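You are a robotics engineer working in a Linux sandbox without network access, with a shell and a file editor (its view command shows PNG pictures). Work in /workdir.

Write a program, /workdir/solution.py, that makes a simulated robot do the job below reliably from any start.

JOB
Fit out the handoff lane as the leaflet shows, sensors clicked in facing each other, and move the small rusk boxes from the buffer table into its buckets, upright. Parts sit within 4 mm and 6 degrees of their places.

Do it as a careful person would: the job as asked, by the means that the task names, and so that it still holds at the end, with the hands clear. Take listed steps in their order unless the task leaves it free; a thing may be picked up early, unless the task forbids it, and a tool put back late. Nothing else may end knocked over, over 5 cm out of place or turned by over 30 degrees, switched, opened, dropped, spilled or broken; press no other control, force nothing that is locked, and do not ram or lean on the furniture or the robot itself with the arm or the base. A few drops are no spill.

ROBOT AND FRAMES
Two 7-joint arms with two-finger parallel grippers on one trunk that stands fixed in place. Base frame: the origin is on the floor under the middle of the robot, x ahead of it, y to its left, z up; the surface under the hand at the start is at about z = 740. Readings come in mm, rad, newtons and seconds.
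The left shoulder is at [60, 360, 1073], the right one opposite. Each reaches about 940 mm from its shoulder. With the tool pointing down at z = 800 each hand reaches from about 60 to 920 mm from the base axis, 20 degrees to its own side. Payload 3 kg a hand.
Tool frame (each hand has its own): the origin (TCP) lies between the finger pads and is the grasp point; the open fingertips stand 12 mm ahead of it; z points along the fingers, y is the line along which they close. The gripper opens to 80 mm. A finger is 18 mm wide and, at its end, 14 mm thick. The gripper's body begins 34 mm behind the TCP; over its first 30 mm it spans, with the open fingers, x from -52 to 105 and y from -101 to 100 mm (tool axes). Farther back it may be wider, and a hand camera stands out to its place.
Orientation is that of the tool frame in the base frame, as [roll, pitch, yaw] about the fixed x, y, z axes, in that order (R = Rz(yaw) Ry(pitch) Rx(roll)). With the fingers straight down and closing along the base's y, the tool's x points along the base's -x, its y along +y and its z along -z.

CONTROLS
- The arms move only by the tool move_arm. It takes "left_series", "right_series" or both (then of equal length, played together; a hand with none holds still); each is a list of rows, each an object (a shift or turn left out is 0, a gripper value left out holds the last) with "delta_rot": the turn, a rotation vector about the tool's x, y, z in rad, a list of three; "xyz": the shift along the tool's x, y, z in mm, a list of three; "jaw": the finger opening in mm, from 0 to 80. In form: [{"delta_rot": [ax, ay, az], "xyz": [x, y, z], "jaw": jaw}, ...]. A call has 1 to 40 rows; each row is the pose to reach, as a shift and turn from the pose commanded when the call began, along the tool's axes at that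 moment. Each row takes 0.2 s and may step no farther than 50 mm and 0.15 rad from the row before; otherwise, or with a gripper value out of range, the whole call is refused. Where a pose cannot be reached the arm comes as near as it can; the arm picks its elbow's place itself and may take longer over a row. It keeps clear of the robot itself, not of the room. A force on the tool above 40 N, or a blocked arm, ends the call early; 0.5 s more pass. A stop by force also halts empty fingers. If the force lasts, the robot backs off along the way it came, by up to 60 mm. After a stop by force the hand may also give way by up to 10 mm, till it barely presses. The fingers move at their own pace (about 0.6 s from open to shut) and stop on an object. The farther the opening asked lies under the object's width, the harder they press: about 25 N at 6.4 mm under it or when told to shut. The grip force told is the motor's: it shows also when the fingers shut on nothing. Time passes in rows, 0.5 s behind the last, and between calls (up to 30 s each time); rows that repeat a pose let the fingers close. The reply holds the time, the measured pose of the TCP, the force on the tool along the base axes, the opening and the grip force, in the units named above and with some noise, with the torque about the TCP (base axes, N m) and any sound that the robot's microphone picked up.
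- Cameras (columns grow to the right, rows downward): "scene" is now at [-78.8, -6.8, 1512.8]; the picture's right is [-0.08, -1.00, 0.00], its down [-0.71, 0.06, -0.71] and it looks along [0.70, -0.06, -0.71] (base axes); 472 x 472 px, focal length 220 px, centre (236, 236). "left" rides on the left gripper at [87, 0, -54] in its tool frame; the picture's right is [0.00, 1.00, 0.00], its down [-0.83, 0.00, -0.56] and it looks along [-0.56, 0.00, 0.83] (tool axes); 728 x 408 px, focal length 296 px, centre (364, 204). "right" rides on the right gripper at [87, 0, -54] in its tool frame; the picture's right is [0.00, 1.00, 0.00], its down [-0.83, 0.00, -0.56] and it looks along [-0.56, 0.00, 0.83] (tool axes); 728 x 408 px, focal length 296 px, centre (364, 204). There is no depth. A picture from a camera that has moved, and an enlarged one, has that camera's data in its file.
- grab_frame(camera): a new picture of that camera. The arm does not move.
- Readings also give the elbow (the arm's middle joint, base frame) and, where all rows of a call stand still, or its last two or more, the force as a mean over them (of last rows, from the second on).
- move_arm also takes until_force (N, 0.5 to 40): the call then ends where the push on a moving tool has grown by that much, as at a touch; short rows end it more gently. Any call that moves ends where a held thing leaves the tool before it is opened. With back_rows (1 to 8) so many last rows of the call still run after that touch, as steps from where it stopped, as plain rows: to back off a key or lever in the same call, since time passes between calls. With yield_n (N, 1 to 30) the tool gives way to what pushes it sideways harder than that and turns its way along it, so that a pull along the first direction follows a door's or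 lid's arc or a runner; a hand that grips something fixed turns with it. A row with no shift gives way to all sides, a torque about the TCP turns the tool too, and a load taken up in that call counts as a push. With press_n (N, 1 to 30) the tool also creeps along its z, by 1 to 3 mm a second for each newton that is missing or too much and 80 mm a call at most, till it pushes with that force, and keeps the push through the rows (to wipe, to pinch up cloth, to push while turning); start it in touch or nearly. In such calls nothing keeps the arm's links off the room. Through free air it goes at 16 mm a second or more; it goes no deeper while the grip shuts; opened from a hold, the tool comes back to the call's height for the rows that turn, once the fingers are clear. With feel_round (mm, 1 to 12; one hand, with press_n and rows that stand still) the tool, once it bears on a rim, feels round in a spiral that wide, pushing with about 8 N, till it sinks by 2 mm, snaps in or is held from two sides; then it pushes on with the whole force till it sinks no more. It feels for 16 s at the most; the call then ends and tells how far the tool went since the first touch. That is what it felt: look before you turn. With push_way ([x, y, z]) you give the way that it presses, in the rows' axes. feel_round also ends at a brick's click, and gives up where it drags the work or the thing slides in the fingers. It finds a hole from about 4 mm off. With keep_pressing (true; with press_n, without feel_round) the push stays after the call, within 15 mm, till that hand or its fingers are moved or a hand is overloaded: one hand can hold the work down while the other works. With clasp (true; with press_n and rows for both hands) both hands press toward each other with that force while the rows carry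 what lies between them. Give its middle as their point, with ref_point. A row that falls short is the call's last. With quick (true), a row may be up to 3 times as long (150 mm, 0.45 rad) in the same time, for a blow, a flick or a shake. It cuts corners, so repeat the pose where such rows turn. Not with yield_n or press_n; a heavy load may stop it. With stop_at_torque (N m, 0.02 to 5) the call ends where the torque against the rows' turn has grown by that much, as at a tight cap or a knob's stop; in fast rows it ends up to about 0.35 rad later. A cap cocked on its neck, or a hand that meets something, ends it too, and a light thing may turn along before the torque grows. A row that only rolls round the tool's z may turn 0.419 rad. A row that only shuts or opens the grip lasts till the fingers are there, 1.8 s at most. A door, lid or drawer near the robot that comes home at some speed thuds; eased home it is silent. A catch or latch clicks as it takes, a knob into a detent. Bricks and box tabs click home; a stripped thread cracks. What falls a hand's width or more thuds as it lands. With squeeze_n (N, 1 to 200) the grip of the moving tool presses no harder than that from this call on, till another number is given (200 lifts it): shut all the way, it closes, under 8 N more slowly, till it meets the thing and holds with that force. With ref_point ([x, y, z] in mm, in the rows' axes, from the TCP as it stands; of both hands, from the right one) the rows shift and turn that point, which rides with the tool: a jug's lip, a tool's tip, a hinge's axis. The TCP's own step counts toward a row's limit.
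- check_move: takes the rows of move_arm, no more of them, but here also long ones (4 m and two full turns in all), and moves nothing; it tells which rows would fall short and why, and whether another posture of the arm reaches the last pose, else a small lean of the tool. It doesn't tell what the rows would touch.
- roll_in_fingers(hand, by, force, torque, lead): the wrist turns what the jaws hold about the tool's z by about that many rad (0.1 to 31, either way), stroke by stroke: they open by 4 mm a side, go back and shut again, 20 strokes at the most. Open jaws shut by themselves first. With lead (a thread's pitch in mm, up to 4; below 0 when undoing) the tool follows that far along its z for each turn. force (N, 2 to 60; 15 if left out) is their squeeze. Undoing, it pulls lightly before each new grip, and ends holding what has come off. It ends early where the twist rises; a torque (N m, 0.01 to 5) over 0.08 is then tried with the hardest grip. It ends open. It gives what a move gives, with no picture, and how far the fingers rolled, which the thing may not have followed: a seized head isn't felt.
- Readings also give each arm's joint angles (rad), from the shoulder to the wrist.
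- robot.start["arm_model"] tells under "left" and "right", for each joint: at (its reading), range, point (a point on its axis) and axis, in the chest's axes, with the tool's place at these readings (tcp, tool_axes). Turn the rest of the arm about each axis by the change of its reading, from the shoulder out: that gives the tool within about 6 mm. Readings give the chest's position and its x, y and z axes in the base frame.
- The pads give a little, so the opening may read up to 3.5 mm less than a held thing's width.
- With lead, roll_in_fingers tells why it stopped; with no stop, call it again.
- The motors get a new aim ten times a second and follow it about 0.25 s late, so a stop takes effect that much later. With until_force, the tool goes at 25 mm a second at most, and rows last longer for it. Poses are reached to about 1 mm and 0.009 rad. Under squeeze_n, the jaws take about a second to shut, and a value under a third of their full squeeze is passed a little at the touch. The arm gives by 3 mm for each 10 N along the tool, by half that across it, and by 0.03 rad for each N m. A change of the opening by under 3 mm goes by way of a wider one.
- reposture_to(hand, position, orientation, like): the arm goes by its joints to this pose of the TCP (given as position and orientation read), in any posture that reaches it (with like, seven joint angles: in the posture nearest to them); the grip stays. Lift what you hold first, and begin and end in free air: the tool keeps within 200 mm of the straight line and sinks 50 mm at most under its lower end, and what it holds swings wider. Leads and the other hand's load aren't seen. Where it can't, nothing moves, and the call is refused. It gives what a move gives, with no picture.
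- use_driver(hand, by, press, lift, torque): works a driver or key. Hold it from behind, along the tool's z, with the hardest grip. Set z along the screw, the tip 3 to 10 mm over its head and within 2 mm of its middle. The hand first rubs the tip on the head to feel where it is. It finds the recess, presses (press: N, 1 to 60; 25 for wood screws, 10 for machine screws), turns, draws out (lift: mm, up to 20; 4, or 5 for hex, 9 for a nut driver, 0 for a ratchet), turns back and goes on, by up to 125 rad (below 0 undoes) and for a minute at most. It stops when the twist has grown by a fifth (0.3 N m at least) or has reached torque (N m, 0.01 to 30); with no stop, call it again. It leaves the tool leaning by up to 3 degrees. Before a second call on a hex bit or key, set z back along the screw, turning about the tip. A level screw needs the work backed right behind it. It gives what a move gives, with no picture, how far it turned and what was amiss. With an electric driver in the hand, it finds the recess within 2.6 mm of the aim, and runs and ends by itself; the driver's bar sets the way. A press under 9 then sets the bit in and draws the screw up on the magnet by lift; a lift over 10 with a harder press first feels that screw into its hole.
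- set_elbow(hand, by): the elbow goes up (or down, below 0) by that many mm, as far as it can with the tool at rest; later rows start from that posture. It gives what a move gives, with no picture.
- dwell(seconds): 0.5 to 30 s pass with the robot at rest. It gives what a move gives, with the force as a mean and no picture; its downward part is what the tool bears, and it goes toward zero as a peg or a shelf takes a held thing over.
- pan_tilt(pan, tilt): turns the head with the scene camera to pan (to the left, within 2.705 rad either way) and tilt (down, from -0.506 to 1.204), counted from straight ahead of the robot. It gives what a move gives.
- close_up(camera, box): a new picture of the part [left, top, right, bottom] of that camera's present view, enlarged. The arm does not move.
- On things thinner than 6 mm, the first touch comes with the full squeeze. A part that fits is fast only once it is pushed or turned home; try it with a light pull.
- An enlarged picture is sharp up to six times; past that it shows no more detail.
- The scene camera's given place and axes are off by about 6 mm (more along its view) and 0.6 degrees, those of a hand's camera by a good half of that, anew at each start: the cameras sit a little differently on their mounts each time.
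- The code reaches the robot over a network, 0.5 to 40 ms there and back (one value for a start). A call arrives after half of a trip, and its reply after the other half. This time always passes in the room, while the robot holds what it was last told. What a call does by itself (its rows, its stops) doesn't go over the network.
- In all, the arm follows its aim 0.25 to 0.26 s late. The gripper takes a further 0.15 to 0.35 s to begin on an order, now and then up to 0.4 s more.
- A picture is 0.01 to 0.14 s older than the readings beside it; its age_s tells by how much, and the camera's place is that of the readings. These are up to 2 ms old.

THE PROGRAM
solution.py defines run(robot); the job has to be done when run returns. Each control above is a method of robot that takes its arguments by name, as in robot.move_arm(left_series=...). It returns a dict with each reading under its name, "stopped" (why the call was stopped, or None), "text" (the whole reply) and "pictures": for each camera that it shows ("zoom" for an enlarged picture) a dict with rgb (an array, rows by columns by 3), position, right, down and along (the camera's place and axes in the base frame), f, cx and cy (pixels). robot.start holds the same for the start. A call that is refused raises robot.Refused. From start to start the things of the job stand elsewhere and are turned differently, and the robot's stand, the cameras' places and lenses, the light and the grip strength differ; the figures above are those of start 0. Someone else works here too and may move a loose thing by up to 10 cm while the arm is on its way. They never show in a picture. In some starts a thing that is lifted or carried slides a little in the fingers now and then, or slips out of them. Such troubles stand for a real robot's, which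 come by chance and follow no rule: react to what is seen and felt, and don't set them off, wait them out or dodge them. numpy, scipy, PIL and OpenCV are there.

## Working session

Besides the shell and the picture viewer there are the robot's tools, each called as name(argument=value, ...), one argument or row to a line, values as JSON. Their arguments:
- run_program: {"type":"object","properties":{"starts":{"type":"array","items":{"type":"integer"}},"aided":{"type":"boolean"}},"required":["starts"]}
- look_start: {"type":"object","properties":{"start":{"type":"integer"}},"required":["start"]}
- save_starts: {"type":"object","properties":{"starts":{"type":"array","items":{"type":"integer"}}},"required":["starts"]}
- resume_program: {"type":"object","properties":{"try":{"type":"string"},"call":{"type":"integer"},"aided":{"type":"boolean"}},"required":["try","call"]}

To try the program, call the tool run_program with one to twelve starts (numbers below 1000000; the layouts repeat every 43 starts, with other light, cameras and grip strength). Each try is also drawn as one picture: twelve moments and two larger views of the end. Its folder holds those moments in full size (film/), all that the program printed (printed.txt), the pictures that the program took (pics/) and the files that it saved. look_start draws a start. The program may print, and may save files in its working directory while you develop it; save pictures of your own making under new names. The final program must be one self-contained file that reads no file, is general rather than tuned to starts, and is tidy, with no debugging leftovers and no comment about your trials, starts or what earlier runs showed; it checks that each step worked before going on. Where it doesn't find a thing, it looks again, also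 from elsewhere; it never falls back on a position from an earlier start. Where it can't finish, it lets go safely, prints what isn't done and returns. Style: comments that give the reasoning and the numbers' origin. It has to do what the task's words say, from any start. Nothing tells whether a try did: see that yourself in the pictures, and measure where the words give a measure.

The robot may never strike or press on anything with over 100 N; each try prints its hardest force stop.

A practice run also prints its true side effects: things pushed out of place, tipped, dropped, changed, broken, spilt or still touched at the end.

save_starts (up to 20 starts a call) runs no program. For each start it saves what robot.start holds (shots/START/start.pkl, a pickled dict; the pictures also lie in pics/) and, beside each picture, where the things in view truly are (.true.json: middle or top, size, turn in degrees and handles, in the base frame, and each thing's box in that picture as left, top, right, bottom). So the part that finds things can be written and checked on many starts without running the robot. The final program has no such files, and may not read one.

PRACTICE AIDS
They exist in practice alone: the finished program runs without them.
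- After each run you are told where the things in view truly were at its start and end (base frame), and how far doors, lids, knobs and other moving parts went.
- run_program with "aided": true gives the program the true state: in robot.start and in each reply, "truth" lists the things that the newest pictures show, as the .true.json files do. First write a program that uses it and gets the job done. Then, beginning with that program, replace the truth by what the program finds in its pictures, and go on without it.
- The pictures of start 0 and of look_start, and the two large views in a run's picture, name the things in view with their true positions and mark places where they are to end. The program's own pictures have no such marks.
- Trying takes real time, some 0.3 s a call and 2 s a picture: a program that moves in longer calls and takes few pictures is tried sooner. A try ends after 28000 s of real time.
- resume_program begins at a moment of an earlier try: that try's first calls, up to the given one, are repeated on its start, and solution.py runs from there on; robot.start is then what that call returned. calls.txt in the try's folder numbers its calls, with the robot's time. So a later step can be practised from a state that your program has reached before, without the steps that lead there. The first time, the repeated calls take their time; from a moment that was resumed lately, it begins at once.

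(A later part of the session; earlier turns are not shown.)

```bash
cd /workdir && cat src/c_vision.py src/d_arm.py
```

```text
# ----------------------------------------------------------------------------- vision

# Hue (middle and half width, degrees) and least saturation of the printed colours, wide
# enough for the cameras' colour casts and for faces in shade.
HUES = {"red": (2, 14, 0.5), "orange": (22, 11, 0.55), "yellow": (42, 12, 0.6),
        "green": (135, 25, 0.35), "blue": (221, 14, 0.45)}


class View:
    """A picture, its camera's pose, and the fingers that cover a part of it."""

    def __init__(self, picture, camera, cover=NOTHING):
        self.rgb = np.asarray(picture["rgb"], np.float32)
        self.focal = picture["f"]
        self.centre = np.array([picture["cx"], picture["cy"]]) - 0.5   # as a pixel's index
        self.size = np.array(self.rgb.shape[1::-1])
        self.camera, self.cover = camera, cover
        self.layers = {}

    @property
    def eye(self):
        return self.camera[:3, 3]

    def pixels(self, points, frame=None):
        """Where points fall in the picture; those behind the camera fall far outside it."""
        local = apply(inv(self.camera) if frame is None else frame, points)
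        depth = local[..., 2:]
        return np.where(depth > 10, local[..., :2] / np.maximum(depth, 10) * self.focal
                        + self.centre, -1e4)

    def inside(self, pixels, margin=3):
        return ((pixels > margin) & (pixels < self.size - 1 - margin)).all(-1)

    def shows(self, points, others=NOTHING):
        """Which points are in the picture and hidden neither by the fingers nor by `others`."""
        return (self.inside(self.pixels(points)) & ~self.cover.hide(self.eye, points, 1.0)
                & ~others.hide(self.eye, points, -0.4))

    def tones(self, blur):
        """The picture blurred by about so many pixels, and lifted so that the grain in dark
        places does not pass for contrast."""
        blur = 0.6 * 1.5 ** round(np.log(max(blur / 0.6, 1)) / np.log(1.5))
        if blur not in self.layers:
            self.layers[blur] = cv2.GaussianBlur(self.rgb, (0, 0), blur) + 25
        return self.layers[blur]

    def colour(self, name):
        """How much each pixel has this colour, from 0 to 1."""
        if name not in self.layers:
            smooth = cv2.GaussianBlur(self.rgb, (0, 0), 0.8) + 2
            hue, saturation, value = cv2.split(cv2.cvtColor(smooth, cv2.COLOR_RGB2HSV))
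            if name in HUES:
                middle, width, least = HUES[name]
                off = abs((hue - middle + 180) % 360 - 180)
                share = ramp(off, width + 3, width - 3) * ramp(saturation, least - 0.1, least)
            elif name == "belt":   # bluer than the steel that fills most of the picture
                blueness = np.log(smooth[..., 2] / smooth[..., 0])
                share = (ramp(blueness - np.median(blueness), 0.08, 0.2)
                         * ramp(saturation, 0.55, 0.45))
            elif name == "black":
                share = ramp(value, 75, 50)
            else:
                share = ramp(saturation, 0.45, 0.3) * ramp(value, 35, 55)
            self.layers[name] = share.astype(np.float32)
        return self.layers[name]

    def clear(self):
        """1 where the picture shows the room, 0 where it shows the fingers."""
        if "clear" not in self.layers:
            mask = np.ones(self.rgb.shape[:2], np.float32)
            for corners in self.pixels(self.cover.corners()):
                cv2.fillConvexPoly(mask, cv2.convexHull(corners.astype(np.int32)), 0)
            self.layers["clear"] = cv2.erode(mask, np.ones((9, 9)), borderValue=0)
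        return self.layers["clear"]


def sample(layer, pixels, how=cv2.INTER_LINEAR):
    """A layer's values at a 2-D array of pixels."""
    return cv2.remap(layer, pixels.astype(np.float32), None, how, borderMode=cv2.BORDER_REPLICATE)


def rectangles(views, area, height, size, colour, cell=2.0, count=12):
    """Likely places of a level rectangle at this height, best first, as (score, pose).

    Every view is laid onto that plane, where only edges that really lie in it coincide.
    Edges are kept as vectors of twice their angle, so that texture averages to nothing.
    """
    margin = max(size) / 2 + 4 * cell
    xs, ys = (np.arange(low - margin, high + margin, cell / 2) for low, high in (area[:2], area[2:]))
    plane = np.dstack([*np.meshgrid(xs, ys), np.full((len(ys), len(xs)), height)])
    total = np.zeros(plane.shape[:2] + (4,), np.float32)
    for view in views:
        pixels = view.pixels(plane)
        tones = np.log(sample(view.tones(0.6), pixels) + 1)
        gx, gy = (cv2.Sobel(tones, -1, *order, scale=1 / 8) for order in ((1, 0), (0, 1)))
        along, skew, power = (cv2.GaussianBlur(layer.mean(2), (0, 0), 1.2) for layer in
                              (gx * gx - gy * gy, 2 * gx * gy, gx * gx + gy * gy))
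        power += 0.015 ** 2   # the slope of the grain; clearly steeper edges all count alike
        layers = np.dstack([along / power, skew / power, sample(view.colour(colour), pixels),
                            np.ones_like(power)])
        total += layers * sample(view.clear(), pixels)[..., None]
    maps = (total[..., :3] / np.maximum(total[..., 3:], 1))[::2, ::2]

    long, short = (max(2, round(side / cell)) for side in size)
    half = int(norm(maps.shape[:2]) / 2)
    middle = (np.array(maps.shape[1::-1]) - 1) / 2
    found = []
    for angle in np.linspace(0, np.pi, int(np.clip(1.5 * max(long, short), 24, 90)), False):
        turn = pose(turn=Z * angle)[:2, :2]
        warp = np.c_[turn, middle - turn @ (half, half)]
        turned = cv2.warpAffine(maps, warp, (2 * half, 2 * half),
                                flags=cv2.INTER_LINEAR | cv2.WARP_INVERSE_MAP)
        across = turned[..., 0] * float(np.cos(2 * angle)) + turned[..., 1] * float(np.sin(2 * angle))
        ends, flanks = cv2.blur(across, (1, short | 1)), cv2.blur(-across, (long | 1, 1))
        sides = [np.roll(layer, way * round(side / cell / 2), axis)
                 for layer, side, axis in ((ends, size[0], 1), (flanks, size[1], 0)) for way in (1, -1)]
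        filled = cv2.blur(turned[..., 2], (long | 1, short | 1))
        score = (sum(sides) + np.minimum.reduce(sides)) / 5 * np.minimum(filled / 0.6, 1)
        for row, col in np.argwhere((score > 0.2) & (score == cv2.dilate(score, np.ones((7, 7))))):
            x, y = warp @ (col, row, 1) * cell + (xs[0], ys[0])
            if area[0] < x < area[1] and area[2] < y < area[3]:
                found.append((float(score[row, col]), x, y, angle))
    best = []
    for score, x, y, angle in sorted(found, reverse=True):
        if len(best) < count and all(norm(at[:2, 3] - (x, y)) > min(size) / 2 for _, at in best):
            best.append((score, pose((x, y, height), Z * angle)))
    return best


def crossings(view, pixels, normals, reach, keep=5):
    """The strongest edges that cross each normal within `reach` pixels of its point: their
    offsets along it and their weights, from 0 to 1."""
    step = max(0.5, reach / 30)
    offsets = step * np.arange(-int(reach / step) - 5, int(reach / step) + 6)
    lines = pixels[:, None] + offsets[:, None] * normals[:, None]
    sideways = normals[:, None, ::-1] * (1, -1) * max(1.2, step)
    profile = sum(sample(view.tones(step), lines + k * sideways, cv2.INTER_CUBIC) for k in (-1, 0, 1))
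    slope = norm(profile[:, 2:] - profile[:, :-2], axis=2)
    before, here, after = slope[:, :-2], slope[:, 1:-1], slope[:, 2:]
    contrast = norm((profile[:, 3:-1] - profile[:, 1:-3]) / profile[:, 2:-2], axis=2)
    weights = contrast ** 2 / (contrast ** 2 + 0.05 ** 2) * ((here >= before) & (here > after))
    summits = offsets[2:-2] + step * (before - after) / np.minimum(2 * (before - 2 * here + after), -1e-6)
    best = np.argsort(-weights, axis=1)[:, :keep]
    return np.take_along_axis(summits, best, 1), np.take_along_axis(weights, best, 1)


def align(views, edges, frames, guess, spread):
    """Finds the unknowns that lay a model's edges onto those in the pictures.

    edges: for each view, the samples that it shows
    frames(unknowns): for each view, the model's pose in the camera's frame
    spread: how far each unknown may be from the guess (one standard deviation)
    Returns the unknowns and, for each sample, how well it is borne out (0 to 1).

    Each sample has several candidate edges, so the search is by sampling (cross-entropy),
    which is not caught by print or by the second edge of a thin wall; least squares on the
    edges that it settled on gives the last tenths of a millimetre.
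    """
    def project(unknowns, shift=0.0):
        return [view.pixels(samples[:, 0] + shift * samples[:, 1], frame)
                for view, samples, frame in zip(views, edges, frames(unknowns))]

    def agreement(offsets, tolerance):
        misses = ((offsets[..., None] - marks) / tolerance[:, None]).astype(np.float32)
        return weights / (1 + misses * misses)

    pixels = project(guess)
    normals = [unit(ahead - at)[:, ::-1] * (1, -1) for at, ahead in zip(pixels, project(guess, 0.1))]
    slopes = np.stack([dot(np.vstack(project(guess + nudge / 100)) - np.vstack(pixels), np.vstack(normals))
                       for nudge in np.diag(spread)], axis=1) * 100
    # An edge is found to half a pixel, and the models are true to a quarter of a millimetre.
    finest = np.concatenate([np.maximum(0.5, 0.25 * view.focal / apply(frame, samples[:, 0])[:, 2])
                             for view, samples, frame in zip(views, edges, frames(guess))])
    reaches = np.split(2.5 * norm(slopes, axis=1) + 3 * finest, np.cumsum([len(e) for e in edges]))
    marks, weights = map(np.vstack, zip(*(
        crossings(view, at, normal, np.percentile(reach, 80))
        for view, at, normal, reach in zip(views, pixels, normals, reaches))))

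    random = np.random.default_rng(0)
    mean, scatter = np.zeros(len(spread)), np.eye(len(spread))
    some = random.permutation(len(slopes))[:400]
    for _ in range(12):
        wobble = np.sqrt(dot(slopes @ scatter, slopes))
        if np.all(wobble < finest):
            break
        tries = random.multivariate_normal(mean, scatter, 400)
        misses = (((tries @ slopes[some].T)[..., None] - marks[some])
                  / np.hypot(finest, wobble / 3)[some, None]).astype(np.float32)
        scores = (weights[some] / (1 + misses * misses)).max(2).mean(1) - 0.002 * dot(tries, tries)
        best = tries[np.argsort(-scores)[:20]]
        mean, scatter = best.mean(0), 0.25 * scatter + np.cov(best.T)
    for widen in (2, 2, 1.5, 1.5, 1, 1, 1):
        fits = agreement(slopes @ mean, finest * widen)
        chosen = np.take_along_axis(marks, fits.argmax(1)[:, None], 1)[:, 0]
        # Neighbouring samples share their errors, so some ten of them count as one.
        trust = slopes.T * fits.max(1) ** 2 / finest ** 2 / 10
        mean = np.linalg.solve(trust @ slopes + np.eye(len(mean)), trust @ chosen)
    return guess + mean * spread, agreement(slopes @ mean, finest * 1.5).max(1)


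def fit(kind, guess, views, spread, others, pivot=None):
    """A part's pose in these views, and the evidence for it, from 0 to 1.

    `spread` holds the three shifts and three turns by which the guess may be off, along
    and about the axes of `pivot` (if left out: the lane's axes at the part's middle).
    """
    pivot = pose(apply(guess, kind.middle)) if pivot is None else pivot

    def placed(change):
        return pivot @ pose(change[:3], change[3:]) @ inv(pivot) @ guess

    def shown(view, points):
        at = placed(change)
        return view.shows(apply(at, points), others + kind.solids.moved(at))

    change = np.zeros(6)
    for narrowing in (1, 0.25):
        sights = [(view, kind.edges[shown(view, kind.edges[:, 0])]) for view in views]
        sights = [(view, edges) for view, edges in sights if len(edges) > len(kind.edges) / 12]
        if not sights:
            return guess, 0.0
        views, edges = zip(*sights)
        change, agreement = align(
            views, edges, lambda change: [inv(view.camera) @ placed(change) for view in views],
            change, narrowing * np.array(spread, float))
    paint = 1.0
    for colour, points in kind.paint:
        shares = np.concatenate([
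            sample(view.colour(colour), view.pixels(apply(placed(change), points))[None])[0][
                shown(view, points)] for view in views])
        if len(shares):
            paint = min(paint, shares.mean() / 0.6)   # print and marks cover up to 40 %
    return placed(change), agreement.mean() * paint


# ------------------------------------------------------------------------------- arms

DOWN = pose(turn=Y * np.pi)   # fingers down, closing along y, the camera on the near side
# Link lengths, from robot.start["arm_model"]: shoulder to elbow, elbow to wrist, the wrist's
# offset from the tool's axis and its distance behind the TCP; and the angle by which the
# forearm's axis points below the line from elbow to wrist.
UPPER_ARM, FOREARM, WRIST_OFFSET, WRIST_BACK, FOREARM_KINK = 326.6, 392.8, 88.0, 207.0, 0.212
ROW_SHIFT, ROW_TURN = 45.0, 0.135   # a tenth under what one row may step
AIM_SHIFT, AIM_TURN = 1.0, np.radians(0.5)   # the arm takes its aim in such steps, along the base axes


def aimed(position, heading=0.0, pitch=0.0):
    """A tool pose with this heading; a pitch above 0 swings the fingers back from it."""
    return pose(position, np.multiply.outer(heading, Z)) @ DOWN @ pose(
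        turn=np.multiply.outer(pitch, Y))


def lean_of(tools):
    """The angle between the fingers and straight down."""
    return np.arccos(np.clip(-tools[..., 2, 2], -1, 1))


class Arm:
    """One arm with its hand camera. `readings` is the latest reply, shared by both arms."""

    def __init__(self, robot, side, readings):
        self.robot, self.side, self.readings = robot, side, readings
        model = robot.start["arm_model"][side]
        self.shoulder = np.add(robot.start["chest position"], model["point"][0])
        low, high = model["range"][6]
        self.mid_roll = (low + high) / 2 * (1 if side == "left" else -1)   # mirrored joints
        self.max_roll = (high - low) / 2
        self.lane = pose()      # the lane's frame in this arm's readings
        self.mount = CAMERA     # the camera in the tool frame
        self.load = None        # the part that it holds

    @property
    def tool(self):
        turn = Rotation.from_euler("xyz", self.readings[self.side + "_orientation"])
        return inv(self.lane) @ pose(self.readings[self.side + "_position"], turn.as_rotvec())

    @property
    def jaw(self):
        return self.readings[self.side + "_grip_width"]

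    @property
    def force(self):
        return np.array(self.readings[self.side + "_contact_force"]) @ self.lane[:3, :3]

    def posture(self, tools):
        """Spare reach, wrist bend and wrist roll at these poses, with the elbow upright.

        The wrist lies off the tool's axis on the forearm's side, and the forearm's direction
        follows from the wrist's place; a few rounds settle the two.
        """
        tools = self.lane @ tools
        along = tools[..., :3, 2]
        flange = tools[..., :3, 3] - WRIST_BACK * along - self.shoulder
        outward = forearm = unit(flange * (1, 1, 0))
        for _ in range(5):
            offset = unit(forearm - dot(forearm, along)[..., None] * along)
            wrist = flange - WRIST_OFFSET * offset
            span = norm(wrist, axis=-1)
            cosine = (span ** 2 + FOREARM ** 2 - UPPER_ARM ** 2) / (2 * span * FOREARM)
            dip = np.arccos(np.clip(cosine, -1, 1)) + FOREARM_KINK - np.arcsin(wrist[..., 2] / span)
            forearm = unit(wrist * (1, 1, 0)) * np.cos(dip)[..., None] - Z * np.sin(dip)[..., None]
        bend = np.arccos(dot(forearm, along)) * (dot(offset, outward) > 0.2)
        ahead = -tools[..., :3, 0]
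        roll = np.arctan2(dot(np.cross(ahead, offset), along), dot(offset, ahead))
        spare = np.minimum(UPPER_ARM + FOREARM - span, span - 230)   # 230: the elbow's stop
        return spare, bend, wrapped(roll, self.mid_roll)

    def strain(self, tools, ease=1.0):
        """A cost for each pose: infinite near the end of reach, a straight wrist or the
        wrist's stops, and growing toward them. A smaller `ease` narrows those margins."""
        spare, bend, roll = self.posture(tools)
        slack = self.max_roll - abs(roll - self.mid_roll)
        cost = ramp(spare, 30, 0) + ramp(bend, 0.7, 0.3) + ramp(slack, 0.6, 0.2) + abs(roll) / 20
        return np.where((spare > 6 * ease) & (bend > 0.35 * ease) & (slack > 0.25 * ease),
                        cost, np.inf)

    def coordinates(self, tool):
        """Position, heading and lean, with the heading counted the way the wrist can turn."""
        turn = tool @ inv(DOWN)
        heading = np.arctan2(turn[1, 0] - turn[0, 1], turn[0, 0] + turn[1, 1])
        lean = turn_of(pose(turn=-Z * heading) @ turn)
        outward = tool[:3, 3] - apply(inv(self.lane), self.shoulder)
        expected = np.arctan2(outward[1], outward[0]) + self.posture(tool)[2]
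        return np.r_[tool[:3, 3], wrapped(heading, expected), lean[:2]]

    def path(self, start, end, step=ROW_SHIFT):
        """Rows from one pose to another, with a soft start and stop.

        Heading and lean change apart, so a part that is upright at both ends stays so.
        """
        start, end = self.coordinates(start), self.coordinates(end)
        way = end - start
        count = int(np.ceil(max(norm(way[:3]) / step, (abs(way[3]) + norm(way[4:])) / ROW_TURN)))
        steps = np.r_[0.3, 0.7, np.ones(count - 2), 0.7, 0.3] if count > 1 else np.ones(2)
        rows = start + np.outer(np.cumsum(steps) / steps.sum(), way)
        leans = np.c_[rows[:, 4:], np.zeros(len(rows))]
        return pose(rows[:, :3], np.outer(rows[:, 3], Z)) @ pose(turn=leans) @ DOWN

    def play(self, tools, jaw=None, **options):
        """Moves through these poses; tells whether that went through without a stop.

        The rows count from the measured pose, so each call takes out the last one's error.
        """
        for first in range(0, len(tools), 40):
            steps = inv(self.tool) @ np.array(tools[first:first + 40])
            rows = [{"xyz": step[:3, 3].tolist(), "delta_rot": turn_of(step).tolist()}
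                    for step in steps]
            if jaw is not None:
                rows[0]["jaw"] = float(np.clip(jaw, 0, 80))
            self.readings.update(self.robot.move_arm(**{self.side + "_series": rows}, **options))
            if self.readings["stopped"]:
                return False
        return True

    def move(self, tool, jaw=None, settle=0):
        """Moves to a pose, and rests there for `settle` rows: the wrist creeps for a moment."""
        return self.play([*self.path(self.tool, tool), *[tool] * settle], jaw)

    def grip(self, jaw):
        """Opens or shuts the fingers on the spot; such a row lasts till they are there."""
        return self.play([self.tool], jaw)

    def lower(self, by, step, force):
        """Goes straight down (up if below 0) in rows of `step`, until a push of `force` at most."""
        heights = np.linspace(0, -by, int(np.ceil(abs(by) / step)) + 1)[1:]
        return self.play(raised(self.tool, heights), until_force=force)

    def trim(self, tool, point):
        """Corrects the pose by whole steps of the aim, so that this point of the tool frame
        comes as near as it can to where `tool` puts it. Finer corrections only dither."""
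        def whole(error, step):
            return np.fix(error / step + 0.4 * np.sign(error)) * step

        for _ in range(3):
            now, wanted = self.lane @ self.tool, self.lane @ tool
            turn = whole(turn_of(wanted @ inv(now)), AIM_TURN)
            turned = pose(now[:3, 3], turn) @ pose(-now[:3, 3]) @ now
            shift = whole(apply(wanted, point) - apply(turned, point), AIM_SHIFT)
            if not turn.any() and not shift[:2].any():
                break
            self.play([inv(self.lane) @ pose(shift) @ turned] * 3)

    def view(self, points=None):
        """A picture from the hand camera, enlarged about these points if any are given."""
        tool = self.tool
        camera = tool @ self.mount
        if points is None:
            picture = self.robot.grab_frame(camera=self.side)["pictures"][self.side]
        else:
            lens = View(self.robot.start["pictures"][self.side], camera)
            pixels = np.clip(lens.pixels(points), 0, lens.size)
            # A sixth of the picture is the most that stays sharp; the rest is margin.
            half = lens.size / 2 * np.clip(((np.ptp(pixels, axis=0) + 30) / lens.size).max(), 0.2, 1)
            middle = np.clip((pixels.min(0) + pixels.max(0)) / 2, half, lens.size - half)
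            box = np.round(np.r_[middle - half, middle + half]).astype(int).tolist()
            picture = self.robot.close_up(camera=self.side, box=box)["pictures"]["zoom"]
        return View(picture, camera, fingers(self.jaw).moved(tool))
```

```bash
cd /workdir && cat src/e_cell.py src/f_survey.py
```

```text
# ------------------------------------------------------------ getting about and looking

TRAVEL_GAP = 14.0     # kept from everything while travelling; the arm tracks to about 3 mm
CAMERA_TILT = 0.597   # between the hand camera's axis and the fingers
# While a part is unaccounted for it may stand anywhere, so the hands stay above this.
BLANKET = Solids.spanning((*BENCH_AREA, 0, BELT + 80))


class Trouble(Exception):
    """A step did not work; the text says how."""


class Part:
    def __init__(self, kind):
        self.kind = kind
        self.pose = None      # where it was last known to be
        self.lost = True
        self.in_hand = None   # its pose in the tool frame while it is held
        self.place = None     # the place that it fills

    @property
    def solids(self):
        return self.kind.solids.moved(self.pose)


class Cell:
    """The two arms and what is known of the bench: moving without touching, and looking."""

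    def __init__(self, robot):
        self.robot = robot
        readings = dict(robot.start)
        self.left, self.right = self.arms = [Arm(robot, side, readings) for side in ("left", "right")]
        self.parts = []
        self.parked = set()
        # Until the leaflet is measured, all the room behind the loose parts counts as taken.
        self.stand = Solids.spanning((0, 200, -300, 450, 0, 312)).moved(pose((190, -533, BENCH)) @ SHEET)

    def known(self, *but):
        """The fixtures and all parts that lie in known places."""
        return sum((part.solids for part in self.parts
                    if part not in but and not part.lost and part.in_hand is None), FIXTURES + self.stand)

    def obstacles(self):
        unsure = not self.parts or any(part.lost for part in self.parts)
        return self.known() + (BLANKET if unsure else NOTHING)

    def route(self, arm, goal, body):
        """Waypoints of a free way to a tool pose, or None; low ways come first."""
        def drawn_back(tool):
            return pose(X * min(0, -120 - tool[0, 3])) @ tool

        def straightened(tool):
            return aimed(drawn_back(tool)[:3, 3], arm.coordinates(tool)[3])

        def free(waypoints):
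            tools = np.vstack([start[None]] + [arm.path(a, b, 12) for a, b in
                                               zip([start] + waypoints, waypoints)])
            if np.isinf(arm.strain(tools[1:], ease=0.4)).any():
                return False
            # The ends may be tighter than TRAVEL_GAP; the gap must open on leaving them.
            gaps = body.gaps_at(tools, obstacles, TRAVEL_GAP)
            steps = norm(np.diff(tools[:, :2, 3], axis=0), axis=1) + 100 * norm(
                np.diff(tools[:, :3, 0], axis=0), axis=1)
            opening = 0.15 * np.r_[0, np.cumsum(steps)]
            need = np.minimum(gaps[0] + opening, gaps[-1] + opening[-1] - opening)
            return np.all(gaps > np.minimum(need, TRAVEL_GAP) - 1)

        start, obstacles = arm.tool, self.obstacles()
        if free([goal]):
            return [goal]
        for detour, lift in itertools.product((None, drawn_back, straightened), (0, 20, 45, 75, 110, 160)):
            height = max(start[2, 3], goal[2, 3]) + lift
            up, over = (raised(tool, height - tool[2, 3]) for tool in (start, goal))
            waypoints = [up] + ([detour(up), detour(over)] if detour else []) + [over, goal]
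            waypoints = [b for a, b in zip([start] + waypoints, waypoints) if abs(a - b).max() > 1e-3]
            if waypoints and free(waypoints):
                return waypoints
        return None

    def steer(self, arm, goal, jaw=None):
        """Takes a hand, with what it holds, round the obstacles to a pose."""
        body = hand(max(arm.jaw, jaw or 0))
        if arm.load:
            body += arm.load.kind.solids.moved(arm.load.in_hand)
        waypoints = self.route(arm, goal, body)
        if waypoints is None:
            raise Trouble("no free way for the %s hand" % arm.side)
        for waypoint in waypoints:
            if not arm.move(waypoint, jaw, settle=2 * (waypoint is waypoints[-1])):
                raise Trouble("the %s arm stopped: %s" % (arm.side, arm.readings["stopped"]))
        if norm((inv(goal) @ arm.tool)[:3, 3]) > 10:
            raise Trouble("the %s hand fell short" % arm.side)

    def park(self, arm):
        """Puts a hand high up beside its shoulder, clear of the work and of the other one."""
        if arm not in self.parked:
            beside = arm.shoulder + (370, 130 * np.sign(arm.shoulder[1]), -10)
            self.steer(arm, inv(arm.lane) @ aimed(beside))
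            self.parked.add(arm)

    def travel(self, arm, goal, jaw=None):
        """Takes a hand to a pose, after the other one has made way."""
        self.park(self.left if arm is self.right else self.right)
        self.parked.discard(arm)
        self.steer(arm, goal, jaw)

    def look(self, target, distance, heading=0.0, slope=0.3, arms=None):
        """Brings a camera to look at the target, as near as can be to the wished distance,
        heading and slope (from straight down). Returns its arm."""
        turns, slopes, scales = np.array(list(itertools.product(
            np.linspace(-2, 2, 17), np.linspace(0, 0.75, 6), (1, 1.25, 1.6, 2.2)))).T
        tools = aimed(target, heading + turns, CAMERA_TILT - slope - slopes)
        tools[:, :3, 3] -= tools[:, :3, :3] @ CAMERA[:3, 3]
        tools[:, :3, 3] -= (tools @ CAMERA)[:, :3, 2] * distance * scales[:, None]
        costs = abs(turns) + 2 * slopes + 2 * (scales - 1)
        costs[hand(80).gaps_at(tools, self.obstacles()) < 20] = np.inf
        arms = arms or self.arms
        costs = np.array([costs + arm.strain(tools, ease=1.5) + (arm in self.parked) for arm in arms])
        if np.isinf(costs.min()):
            raise Trouble("no camera can get a view")
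        which, index = np.unravel_index(costs.argmin(), costs.shape)
        self.travel(arms[which], tools[index], jaw=80)
        return arms[which]


# ------------------------------------------------- the lane, the leaflet and the parts

# How well a fit must be borne out: real parts give 0.43 to 0.76, look-alikes up to 0.31.
EVIDENT = 0.37
# How far a resting part may be from a guess at it: shifts, then turns.
RESTING = (2.0, 2.0, 0.7, 0.004, 0.004, 0.04)
FLOORS = ((BENCH_AREA, BENCH), (BUFFER_AREA, BELT))


def find_lane(cell):
    """Places the lane to about 20 mm, from its blue-grey belt in the head camera."""
    picture = cell.robot.start["pictures"]["scene"]
    for pan, tilt in ((0, 0.8), (0.3, 0.65), (-0.3, 0.9), (0, 0.6)):
        camera = pose(picture["position"])
        camera[:3, :3] = np.transpose([picture[axis] for axis in ("right", "down", "along")])
        for score, at in rectangles([View(picture, camera)], (400, 1000, -400, 400), BELT,
                                    (310, 138), "belt", 8, 1):
            if score > 0.4:   # the belt gives 0.5 to 0.8
                for arm in cell.arms:
                    arm.lane = pose((*at[:2, 3], 0), Z * wrapped(2 * turn_of(at)[2]) / 2)
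                return
        for arm in cell.arms:   # up and aside, in case a hand hides the belt
            arm.move(aimed(arm.shoulder + (370, 130 * np.sign(arm.shoulder[1]), 0)))
        cell.robot.pan_tilt(pan=pan, tilt=tilt)
        picture = cell.robot.grab_frame(camera="scene")["pictures"]["scene"]
    raise Trouble("the lane is not in sight")


def find_sockets(cell, arm):
    """Places the lane to about 3 mm, from the two black socket holes in a hand camera."""
    for distance, heading in ((280, 0), (240, 0.4), (330, -0.4)):
        view = cell.look((-40, 0, BELT), distance, heading, arms=[arm]).view()
        holes = [at[:3, 3] for x, y in SOCKETS for score, at in rectangles(
            [view], (x - 40, x + 40, y - 40, y + 40), SOCKET_Z, (17, 10.8), "black", 1, 1) if score > 0.6]
        if len(holes) == 2 and abs(norm(holes[0] - holes[1]) - 2 * SOCKET_Y) < 15:
            dx, dy, _ = holes[0] - holes[1]
            arm.lane = (arm.lane @ pose(np.mean(holes, 0), Z * np.arctan2(-dx, dy))
                        @ pose((-SOCKET_X, 0, -SOCKET_Z)))
            return
    raise Trouble("the %s camera does not find the sockets" % arm.side)


def calibrate(cell, arm):
    """Measures the lane's pose and the camera's mount together, to some 0.2 mm.

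    The parts have only about 0.5 mm of play, while the mount is off by several. Views of the
    sockets from three sides tell the one from the other; views of each socket in turn, with
    the hand held alike, fix the lane's turn.
    """
    side = np.sign(arm.shoulder[1])
    near, far = ((SOCKET_X, way * SOCKET_Y, SOCKET_Z) for way in (side, -side))
    wide, enlarged = [], []
    for sockets, distance, heading, slope in (
            ([near, far], 180, 0, 0.3), ([far], 180, 0, 0.9), ([near], 180, 0, 0.9),
            ([near], 150, 1.2 * side, 0.5), ([near], 150, -1.5 * side, 0.5), ([far], 150, -1.5 * side, 0.5)):
        cell.look(np.mean(sockets, 0), distance, heading, slope, [arm])
        wide.append((arm.view(), arm.tool))
        enlarged += [(arm.view(CORNERS * (20, 20, 0) + socket), arm.tool) for socket in sockets]

    def frames(change):
        lane, mount = pose(change[:3], Z * change[3]), arm.mount @ pose(change[4:7], change[7:])
        return [inv(tool @ mount) @ lane for tool in tools]

    change = np.zeros(10)
    spread = np.array([4, 4, 0.3, 0.02, 4, 4, 5, 0.008, 0.008, 0.008])
    for narrowing, shots, model in ((1, wide, LANE_EDGES), (0.3, wide + enlarged, LANE_EDGES),
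                                    (0.2, enlarged, SOCKET_EDGES)):
        views, tools = zip(*shots)
        for view, frame in zip(views, frames(change)):
            view.camera = inv(frame)
        edges = [model[view.shows(model[:, 0], FIXTURES)] for view in views]
        views, tools, edges = zip(*(shot for shot in zip(views, tools, edges) if len(shot[2]) > 5))
        change, agreement = align(views, edges, frames, change, narrowing * spread)
    if agreement.mean() < 0.55:   # a true fit gives about 0.7
        raise Trouble("the %s camera's views of the lane do not agree" % arm.side)
    arm.lane = arm.lane @ pose(change[:3], Z * change[3])
    arm.mount = arm.mount @ pose(change[4:7], change[7:])


def find_leaflet(view):
    """The leaflet's pose, or None: first by the colours of its plan, then by its ruling."""
    boxes = sum(view.colour(colour) for colour in BOXES)
    lightness = view.rgb.min(2)
    paper = ramp(lightness / np.percentile(lightness, 95), 0.5, 0.7)
    x, y, turn = np.reshape(np.meshgrid(
        np.arange(150, 340, 4), np.arange(-700, -380, 2), np.arange(-0.2, 0.21, 0.04)), (3, -1))
    tries = pose(np.c_[x, y, np.full(len(x), BENCH)], np.outer(turn, Z))
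    scores = 1.0
    for layer, points in ((boxes, on_plan(ROWS, (-50, -30, 0, 30, 50))),
                          (1 - boxes, on_plan((78, 0, -78), (-BOX_PITCH, 0, BOX_PITCH))),
                          (view.colour("green"), on_plan(range(-120, 121, 30), (RAIL_Y, -RAIL_Y))),
                          (paper, on_plan(range(-60, 121, 30), (125, -125)))):
        pixels = np.clip(view.pixels(apply(tries, points)).round(), 0, view.size - 1).astype(int)
        scores = scores * (layer * view.clear())[pixels[..., 1], pixels[..., 0]].mean(1)
    if scores.max() < 0.4:   # the plan gives about 0.8, the other panels under 0.15
        return None

    def placed(change):
        return tries[scores.argmax()] @ pose((*change[:2], 0), Z * change[2])

    change = np.zeros(3)
    for narrowing in (1, 0.25):
        edges = SHEET_EDGES[view.shows(apply(placed(change) @ SHEET, SHEET_EDGES[:, 0]), FIXTURES)]
        change, _ = align([view], [edges], lambda change: [inv(view.camera) @ placed(change) @ SHEET],
                          change, narrowing * np.array([4, 3, 0.05]))
    return placed(change)


def read_leaflet(cell):
    """The boxes' colours, row by row from the machine end and from left to right, and the
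    sensors from left to right, as the leaflet's plan shows them."""
    def share(colour, x, y):
        points = apply(leaflet, on_plan(x + np.linspace(-10, 10, 5), y + np.linspace(-8, 8, 5)))
        return sample(view.colour(colour), view.pixels(points)[None]).mean()

    for y, distance, heading in ((-400, 330, 0), (-500, 380, 0), (-450, 330, -0.4), (-330, 400, 0)):
        arm = cell.look((305, y, 860), distance, heading, 0.9, [cell.right])
        leaflet = find_leaflet(arm.view())
        if leaflet is None:
            continue
        view = arm.view(apply(leaflet, on_plan((-160, 160), (-150, 150))))
        shares = np.array([[[share(colour, x, y) for colour in BOXES]
                            for y in (BOX_PITCH, 0, -BOX_PITCH)] for x in ROWS])
        orange = [share("orange", *socket) for socket in SOCKETS]
        if shares.max(2).min() > 0.6 and np.ptp(orange) > 0.25:
            cell.stand = STAND.moved(leaflet)
            pattern = [[list(BOXES.values())[index] for index in row] for row in shares.argmax(2)]
            return pattern, (EYE, REFLECTOR) if orange[1] > orange[0] else (REFLECTOR, EYE)
    raise Trouble("the leaflet cannot be read")


def is_free(cell, kind, at):
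    """Whether a part could be there without cutting into anything known."""
    return kind.solids.gaps_at(at, cell.known(), 1) > -4


def sightings(cell, kind, views, area, rests):
    """Fits of a kind to each rectangle in the area that could be its top or a mark on its top,
    as (pose, evidence), best first."""
    fits = []
    for (bounds, floor), rest, (colour, span) in itertools.product(FLOORS, rests, kind.patches):
        (low,), (high,) = Solids.spanning(span).moved(rest).bounds()
        size, top = (high - low)[:2], np.r_[(high + low)[:2] / 2, high[2]]
        common = np.c_[np.maximum(area[::2], bounds[::2]), np.minimum(area[1::2], bounds[1::2])]
        if min(size) < 5 or np.any(np.diff(common) < 1) or top[2] < kind.solids.moved(rest).bounds()[1][:, 2].max() - 3:
            continue
        for _, at in rectangles(views, common.ravel(), floor + top[2], size, colour, count=8):
            for turn in (0, np.pi)[:3 - len(kind.twins)]:
                guess = at @ pose(turn=Z * turn) @ pose(-top) @ rest
                if is_free(cell, kind, guess):
                    fits.append(fit(kind, guess, views, RESTING, cell.known()))
    return sorted(fits, key=lambda found: -found[1])


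def check_facing(cell, part):
    """From above a sensor's front and back look alike, so this looks at one of them."""
    middle = apply(part.pose, part.kind.middle)
    heading = np.arctan(part.pose[1, 0] / (part.pose[0, 0] + 1e-9))
    view = cell.look(middle, 200, heading, 0.6).view(part.solids.corners().reshape(-1, 3))
    part.pose, _ = max((fit(part.kind, part.pose @ pose(turn=Z * turn), [view], RESTING, cell.known(part))
                        for turn in (0, np.pi)), key=lambda found: found[1])


def survey(cell, parts, area, spots):
    """Looks at an area from above these spots (x, y, heading), and maps those of the lost
    parts that it finds there: upright ones first, then those on their sides."""
    views = [cell.look((x, y, 800), 270, heading).view() for x, y, heading in spots]
    found = []
    for sides, kind in itertools.product((slice(1), slice(1, None)), dict.fromkeys(part.kind for part in parts)):
        wanted = [part for part in parts if part.kind is kind and part.lost]
        for at, evidence in sightings(cell, kind, views, area, kind.rests[sides]) if wanted else ():
            if wanted and evidence > EVIDENT and is_free(cell, kind, at):
                found.append(wanted.pop())
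                found[-1].pose, found[-1].lost = at, False
    for part in found:
        if len(part.kind.twins) == 1:
            check_facing(cell, part)


def map_parts(cell):
    """Finds the lane's parts on the bench beside it and the boxes on the buffer table."""
    boxes = [part for part in cell.parts if part.kind in BOXES.values()]
    fittings = [part for part in cell.parts if part not in boxes]
    for parts, area, spots in (
            (fittings, (-330, 260, -660, 30), ((80, -230, 0), (100, -480, 0), (-180, -470, 0), (-200, -150, 0))),
            (boxes, BUFFER_AREA, ((-80, 320, 0), (80, 320, 0), (0, 320, -1.5)))):
        for turn in (0, 0.9, -0.9):
            lost = [part for part in parts if part.lost]
            if lost:
                survey(cell, lost, area, [(x, y, heading + turn) for x, y, heading in spots])


def find_again(cell, part):
    """Looks for a part that was moved or has fallen: round its last place, then everywhere."""
    x, y = apply(part.pose, part.kind.middle)[:2]
    side = 1.2 * np.sign(y)
    survey(cell, [part], (x - 160, x + 160, y - 160, y + 160), [(x, y, 0), (x, y, -side), (x, y, side / 2)])
```

```bash
cd /workdir && cat src/g_plan.py src/h_handle.py src/i_job.py
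```

```text
# --------------------------------------------------------------------------- planning

MAX_LEAN = 1.2     # farther from upright the wrist comes too near the bench
LEAST_GAP = 1.5    # between the hand's model, which is on the ample side, and anything else
SPARE_SPOTS = ((-290, 70), (-290, 220), (-370, -60), (-380, 330))   # bench that both arms reach

Move = namedtuple("Move", "cost arm part grip goal")


class Place:
    """Where a part of some kind belongs.

    lead_in: the offset at which it goes in, to slide home once it is under the rim
    """

    def __init__(self, name, kind, at, lead_in=(0, 0, 0)):
        self.name, self.kind, self.pose, self.lead_in = name, kind, at, np.array(lead_in, float)
        self.clicks = kind in (EYE, REFLECTOR)

    def goals(self, fall=0.0):
        return raised(self.pose, fall) @ self.kind.twins


def places_for(pattern, sensors):
    """All places, in the order of the leaflet's steps: buckets, rails, sensors, boxes from the
    machine end on."""
    places = [Place("bucket %d" % row, BUCKET, pose((x, 0, BELT))) for row, x in enumerate(ROWS, 1)]
    places += [Place(side + " rail", RAIL, pose((0, way * RAIL_Y, RAIL_Z)))
               for side, way in (("left", 1), ("right", -1))]
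    places += [Place(kind.name, kind, pose((x, y, SOCKET_Z - TENON), Z * -np.sign(y) * np.pi / 2))
               for kind, (x, y) in zip(sensors, SOCKETS)]
    # Three boxes leave 6 mm of a bucket free. The outer two go in first and slide toward the
    # walls, so that most of it is left for the middle one.
    for row, (x, kinds) in enumerate(zip(ROWS, pattern), 1):
        for side, way in (("right", -1), ("left", 1), ("middle", 0)):
            places.append(Place("%s box of row %d" % (side, row), kinds[1 - way],
                                pose((x, way * (BOX_PITCH + 1), BELT + 10)), (0, -3 * way, 0)))
    return places


def tool_costs(arms, tools, widths, obstacles):
    """What speaks against each arm (rows) taking or leaving a part at each tool pose.

    Nothing on the bench overhangs, so the way up from a free pose is free as well.
    """
    leans = lean_of(tools)
    costs = np.full((len(arms), len(tools)), np.inf)
    some = (leans < MAX_LEAN) & (abs(tools[:, 2, 1]) < 0.6)
    costs[:, some] = [arm.strain(tools[some]) + (leans[some] / 0.7) ** 2 for arm in arms]
    for width in np.unique(widths):
        some = (widths == width) & np.isfinite(costs).any(0)
        gaps = hand(width + OPENING).gaps_at(tools[some], obstacles, 12)
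        costs[:, some] += np.where(gaps > LEAST_GAP, 3 * ramp(gaps, 12, LEAST_GAP) ** 2, np.inf)
    return costs


def grip_costs(cell, part, at, wanted=slice(None)):
    """The costs of the wanted grips for each arm, with the part at this pose."""
    kind = part.kind
    costs = np.full((len(cell.arms), len(kind.grips)), np.inf)
    costs[:, wanted] = tool_costs(cell.arms, at @ kind.grips[wanted], kind.widths[wanted], cell.known(part))
    return costs


def best_move(cell, part, goals, taking, leaving):
    """The cheapest grip and goal, given the grips' costs at the part and at each goal."""
    costs = part.kind.costs + taking + leaving
    goal, arm, grip = np.unravel_index(costs.argmin(), costs.shape)
    return Move(costs.min(), cell.arms[arm], part, grip, goals[goal])


def spare_poses(cell, part, rests):
    """Poses on the first spare spot that has room for the part, turned any way."""
    turns = pose(turn=np.outer(np.arange(8) * np.pi / 4, Z))
    for x, y in SPARE_SPOTS:
        poses = (pose((x, y, BENCH)) @ turns[:, None] @ np.array(rests)).reshape(-1, 4, 4)
        roomy = part.kind.solids.gaps_at(poses, cell.known(part).above(BENCH + 1), 45) > 40
        if roomy.mean() > 0.4:
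            return poses[roomy]
    raise Trouble("no room to set the %s down" % part.kind.name)


def falls_for(kind):
    """Heights above its place at which a part may be let go. Between two others the last box
    of the row at the machine leaves no room for the fingers; it slides down the last bit."""
    return (0, 13, 16, 19, 22) if kind in BOXES.values() else (0,)


def plan(cell, place):
    """The next move toward filling a place. It goes there directly if one grip serves at both
    ends; else to a spare spot, for the other hand or another grip; else it clears the way."""
    parts = [part for part in cell.parts if part.kind is place.kind and not part.place and not part.lost]
    if not parts:
        raise Trouble("no %s to be found" % place.kind.name)
    goals, leaving = [], []
    for fall in falls_for(place.kind):
        if fall == 0 or np.isinf(np.min(leaving[:len(place.kind.twins)])):
            goals += list(place.goals(fall))
            leaving += [grip_costs(cell, parts[0], goal) + fall / 6 for goal in place.goals(fall)]
    leaving = np.array(leaving)
    useful = np.isfinite(leaving).any((0, 1))
    move = min((best_move(cell, part, goals, grip_costs(cell, part, part.pose, useful), leaving)
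                for part in parts), key=lambda move: move.cost)
    if np.isfinite(move.cost):
        return move

    taking = [grip_costs(cell, part, part.pose) for part in parts]
    part, taking = min(zip(parts, taking), key=lambda pair: pair[1].min())
    if np.isfinite(taking.min()):
        for rests in (part.kind.rests[:1], part.kind.rests):
            spots = spare_poses(cell, part, rests)
            there = np.array([grip_costs(cell, part, spot) for spot in spots])
            onward = leaving.min(0)   # for each grip, the cost from leaving a spot to the end
            for _ in range(2):
                rest = (there + part.kind.costs + onward).min((1, 2))[:, None, None]
                move = best_move(cell, part, spots, taking, there + rest)
                if np.isfinite(move.cost):
                    return move
                onward = (there + rest).min(0)
    neighbours = [other for other in cell.parts if other is not part and not other.place and not other.lost]
    for other in sorted(neighbours, key=lambda other: other.solids.gaps(part.solids, 200).min())[:4]:
        move = setting_aside(cell, other)
        if np.isfinite(move.cost):
            return move
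    raise Trouble("no grip takes the %s to its place" % place.kind.name)


def setting_aside(cell, part):
    """The best move of a part to a spare spot."""
    spots = spare_poses(cell, part, part.kind.rests[:1])
    taking = grip_costs(cell, part, part.pose)
    there = [grip_costs(cell, part, spot, np.isfinite(taking).any(0)) for spot in spots]
    return best_move(cell, part, spots, taking, np.array(there))


# ------------------------------------------------------------------ taking and setting

TOUCH = 5.0   # a push that tells a touch: ten times the force reading's noise
# How far a part may have slid in the fingers, in the tool frame; the pads keep it from
# shifting across them and from turning about any other axis than their own.
IN_HAND = (3.0, 0.7, 3.0, 0.015, 0.08, 0.015)


def clear_height(body, at, obstacles, gap, least=0.0):
    """By how much a body must be raised from a pose to be so far from everything."""
    heights = least + np.arange(0, 160, 2.0)
    return heights[np.argmax(body.gaps_at(raised(at, heights), obstacles, gap + 1) > gap)]


def best_opening(cell, part, tool, width):
    """The opening that leaves the fingers as far from the part as from its neighbours."""
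    jaws = np.minimum(width + np.arange(OPENING, 26, 2), 80)
    room = [min(hand(jaw).gaps_at(tool, cell.known(part)), (jaw - width) / 2) for jaw in jaws]
    return jaws[np.argmax(room)], max(room)


def review(cell, view, middle):
    """Measures anew the loose parts near a point that a view shows well, and marks those
    that are no longer there as lost."""
    for part in cell.parts:
        if part.lost or part.place or part.solids.gaps(Solids(pose(middle), np.ones(3)), 200).min() > 130:
            continue
        points = apply(part.pose, part.kind.paint[0][1])
        facing = ~part.solids.hide(view.eye, points, -0.4)
        if view.shows(points, cell.known(part))[facing].mean() > 0.5:
            at, evidence = fit(part.kind, part.pose, [view], RESTING, cell.known(part))
            part.pose, part.lost = (at, False) if evidence > EVIDENT else (part.pose, True)


def take(cell, move):
    """Looks at a part from just above, as it may have been moved, then grips and lifts it."""
    arm, part = move.arm, move.part
    grip, width = part.kind.grips[move.grip], part.kind.widths[move.grip]
    tool = part.pose @ grip
    cell.travel(arm, raised(tool, clear_height(hand(80), tool, cell.known(), 10, least=55)), jaw=80)
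    review(cell, arm.view(), tool[:3, 3])
    if any(other.lost for other in cell.parts):
        raise Trouble("a part is not where it was")
    tool = part.pose @ grip
    jaw, room = best_opening(cell, part, tool, width)
    if room < LEAST_GAP / 2:
        raise Trouble("no room for the fingers at the %s" % part.kind.name)
    arm.move(raised(tool, clear_height(hand(80), tool, cell.known(), 6, least=30)), jaw, settle=2)
    depth = arm.tool[2, 3] - tool[2, 3]
    if not arm.lower(depth, 4, TOUCH):
        arm.move(raised(tool, depth))
        part.lost = True
        raise Trouble("the fingers met something on the way to the %s" % part.kind.name)
    arm.grip(0)
    if not -5 < arm.jaw - width < 2.5:   # the pads give by up to 3.5 mm
        arm.grip(jaw)
        arm.move(raised(tool, depth))
        part.lost = True
        raise Trouble("the fingers did not close on the %s" % part.kind.name)
    arm.load, arm.opening, part.in_hand = part, width, inv(arm.tool) @ part.pose
    if not arm.lower(-20, 5, 3 * TOUCH):
        raise Trouble("the %s does not come up" % part.kind.name)


def measure_load(cell, arm):
    """Measures how the part sits in the fingers."""
    part, tool = arm.load, arm.tool
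    view = arm.view(part.kind.solids.moved(tool @ part.in_hand).corners().reshape(-1, 3))
    at, evidence = fit(part.kind, tool @ part.in_hand, [view], IN_HAND, cell.known(), pivot=tool)
    if evidence < EVIDENT:
        raise Trouble("the %s is not in the fingers as it was" % part.kind.name)
    part.in_hand = inv(tool) @ at


def let_go(cell, arm):
    """Opens the fingers and takes them straight up."""
    part, tool = arm.load, arm.tool
    part.pose = tool @ part.in_hand
    jaw, _ = best_opening(cell, part, tool, arm.opening)
    arm.grip(jaw)
    arm.load = part.in_hand = None
    arm.lower(-12, 3, 3 * TOUCH)
    arm.move(raised(tool, clear_height(hand(80), tool, cell.known(), 10, least=55)))
    arm.move(arm.tool, jaw=80, settle=2)


def set_down(cell, arm, goal, place=None):
    """Brings the part in the hand to a pose, under a force guard, and lets go."""
    part = arm.load
    lead_in = place.lead_in if place else np.zeros(3)
    entry = clear_height(part.kind.solids, pose(lead_in) @ goal, cell.known(), 1.5) 
    entry = max(entry, clear_height(Solids(part.kind.core.poses, part.kind.core.halves + (5, 5, 0)), pose(lead_in) @ goal, cell.known(), 1.5))
    above = raised(pose(lead_in) @ goal, entry)
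    for attempt in range(3):
        cell.travel(arm, raised(above, 12) @ inv(part.in_hand))
        measure_load(cell, arm)
        tool = above @ inv(part.in_hand)
        arm.move(tool, settle=2)
        arm.trim(tool, part.in_hand[:3, 3])
        start = arm.tool
        height = (start @ part.in_hand)[2, 3] - goal[2, 3]
        depths = np.r_[np.arange(1.5, 7, 1.5), np.arange(9, height - 2, 3.5), height - 1, height, height + 1]
        rows = pose(-np.outer(ramp(depths, 8, 18), lead_in) - np.outer(depths, Z)) @ start
        arm.play(rows, until_force=TOUCH)
        left = (arm.tool @ part.in_hand)[2, 3] - goal[2, 3]
        if place and place.clicks and left < TENON - 3:
            arm.play([arm.tool] * 6, press_n=18)
            left = (arm.tool @ part.in_hand)[2, 3] - goal[2, 3]
        if left < 1.5:
            let_go(cell, arm)
            return
        arm.move(raised(start, 5))
    raise Trouble("the %s does not go in" % part.kind.name)


def check(cell, arm, part, goal):
    """Looks at a part that was just let go, and tells how far it is from the goal."""
    at, evidence = fit(part.kind, goal, [arm.view()], (1.5, 1.5, 1.5, 0.015, 0.015, 0.02), cell.known(part))
    part.pose, part.lost = (at, False) if evidence > EVIDENT else (goal, True)
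    return inv(goal) @ at


# ----------------------------------------------------------------------------- the job

def fill(cell, place):
    """Makes one move toward filling a place."""
    move = plan(cell, place)
    direct = norm(move.goal[:2, 3] - place.pose[:2, 3]) < 1
    take(cell, move)
    set_down(cell, move.arm, move.goal, place if direct else None)
    goal = raised(move.goal, place.pose[2, 3] - move.goal[2, 3]) if direct else move.goal
    off = check(cell, move.arm, move.part, goal)
    if direct and not move.part.lost and norm(off[:3, 3]) < 3:
        move.part.place = place


def prepare(robot):
    cell = Cell(robot)
    find_lane(cell)
    for arm in cell.arms:
        find_sockets(cell, arm)
        calibrate(cell, arm)
    places = places_for(*read_leaflet(cell))
    cell.parts = [Part(place.kind) for place in places]
    map_parts(cell)
    return cell, places


def work(cell, places):
    setbacks = 0
    for place in places:
        while not any(part.place is place for part in cell.parts):
            try:
                for part in cell.parts:
                    if part.lost:
                        find_again(cell, part)
                fill(cell, place)
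            except Trouble as trouble:
                print(trouble)
                setbacks += 1
                if setbacks > 3 or any(arm.load for arm in cell.arms):
                    raise
    for arm in cell.arms:
        cell.park(arm)
```

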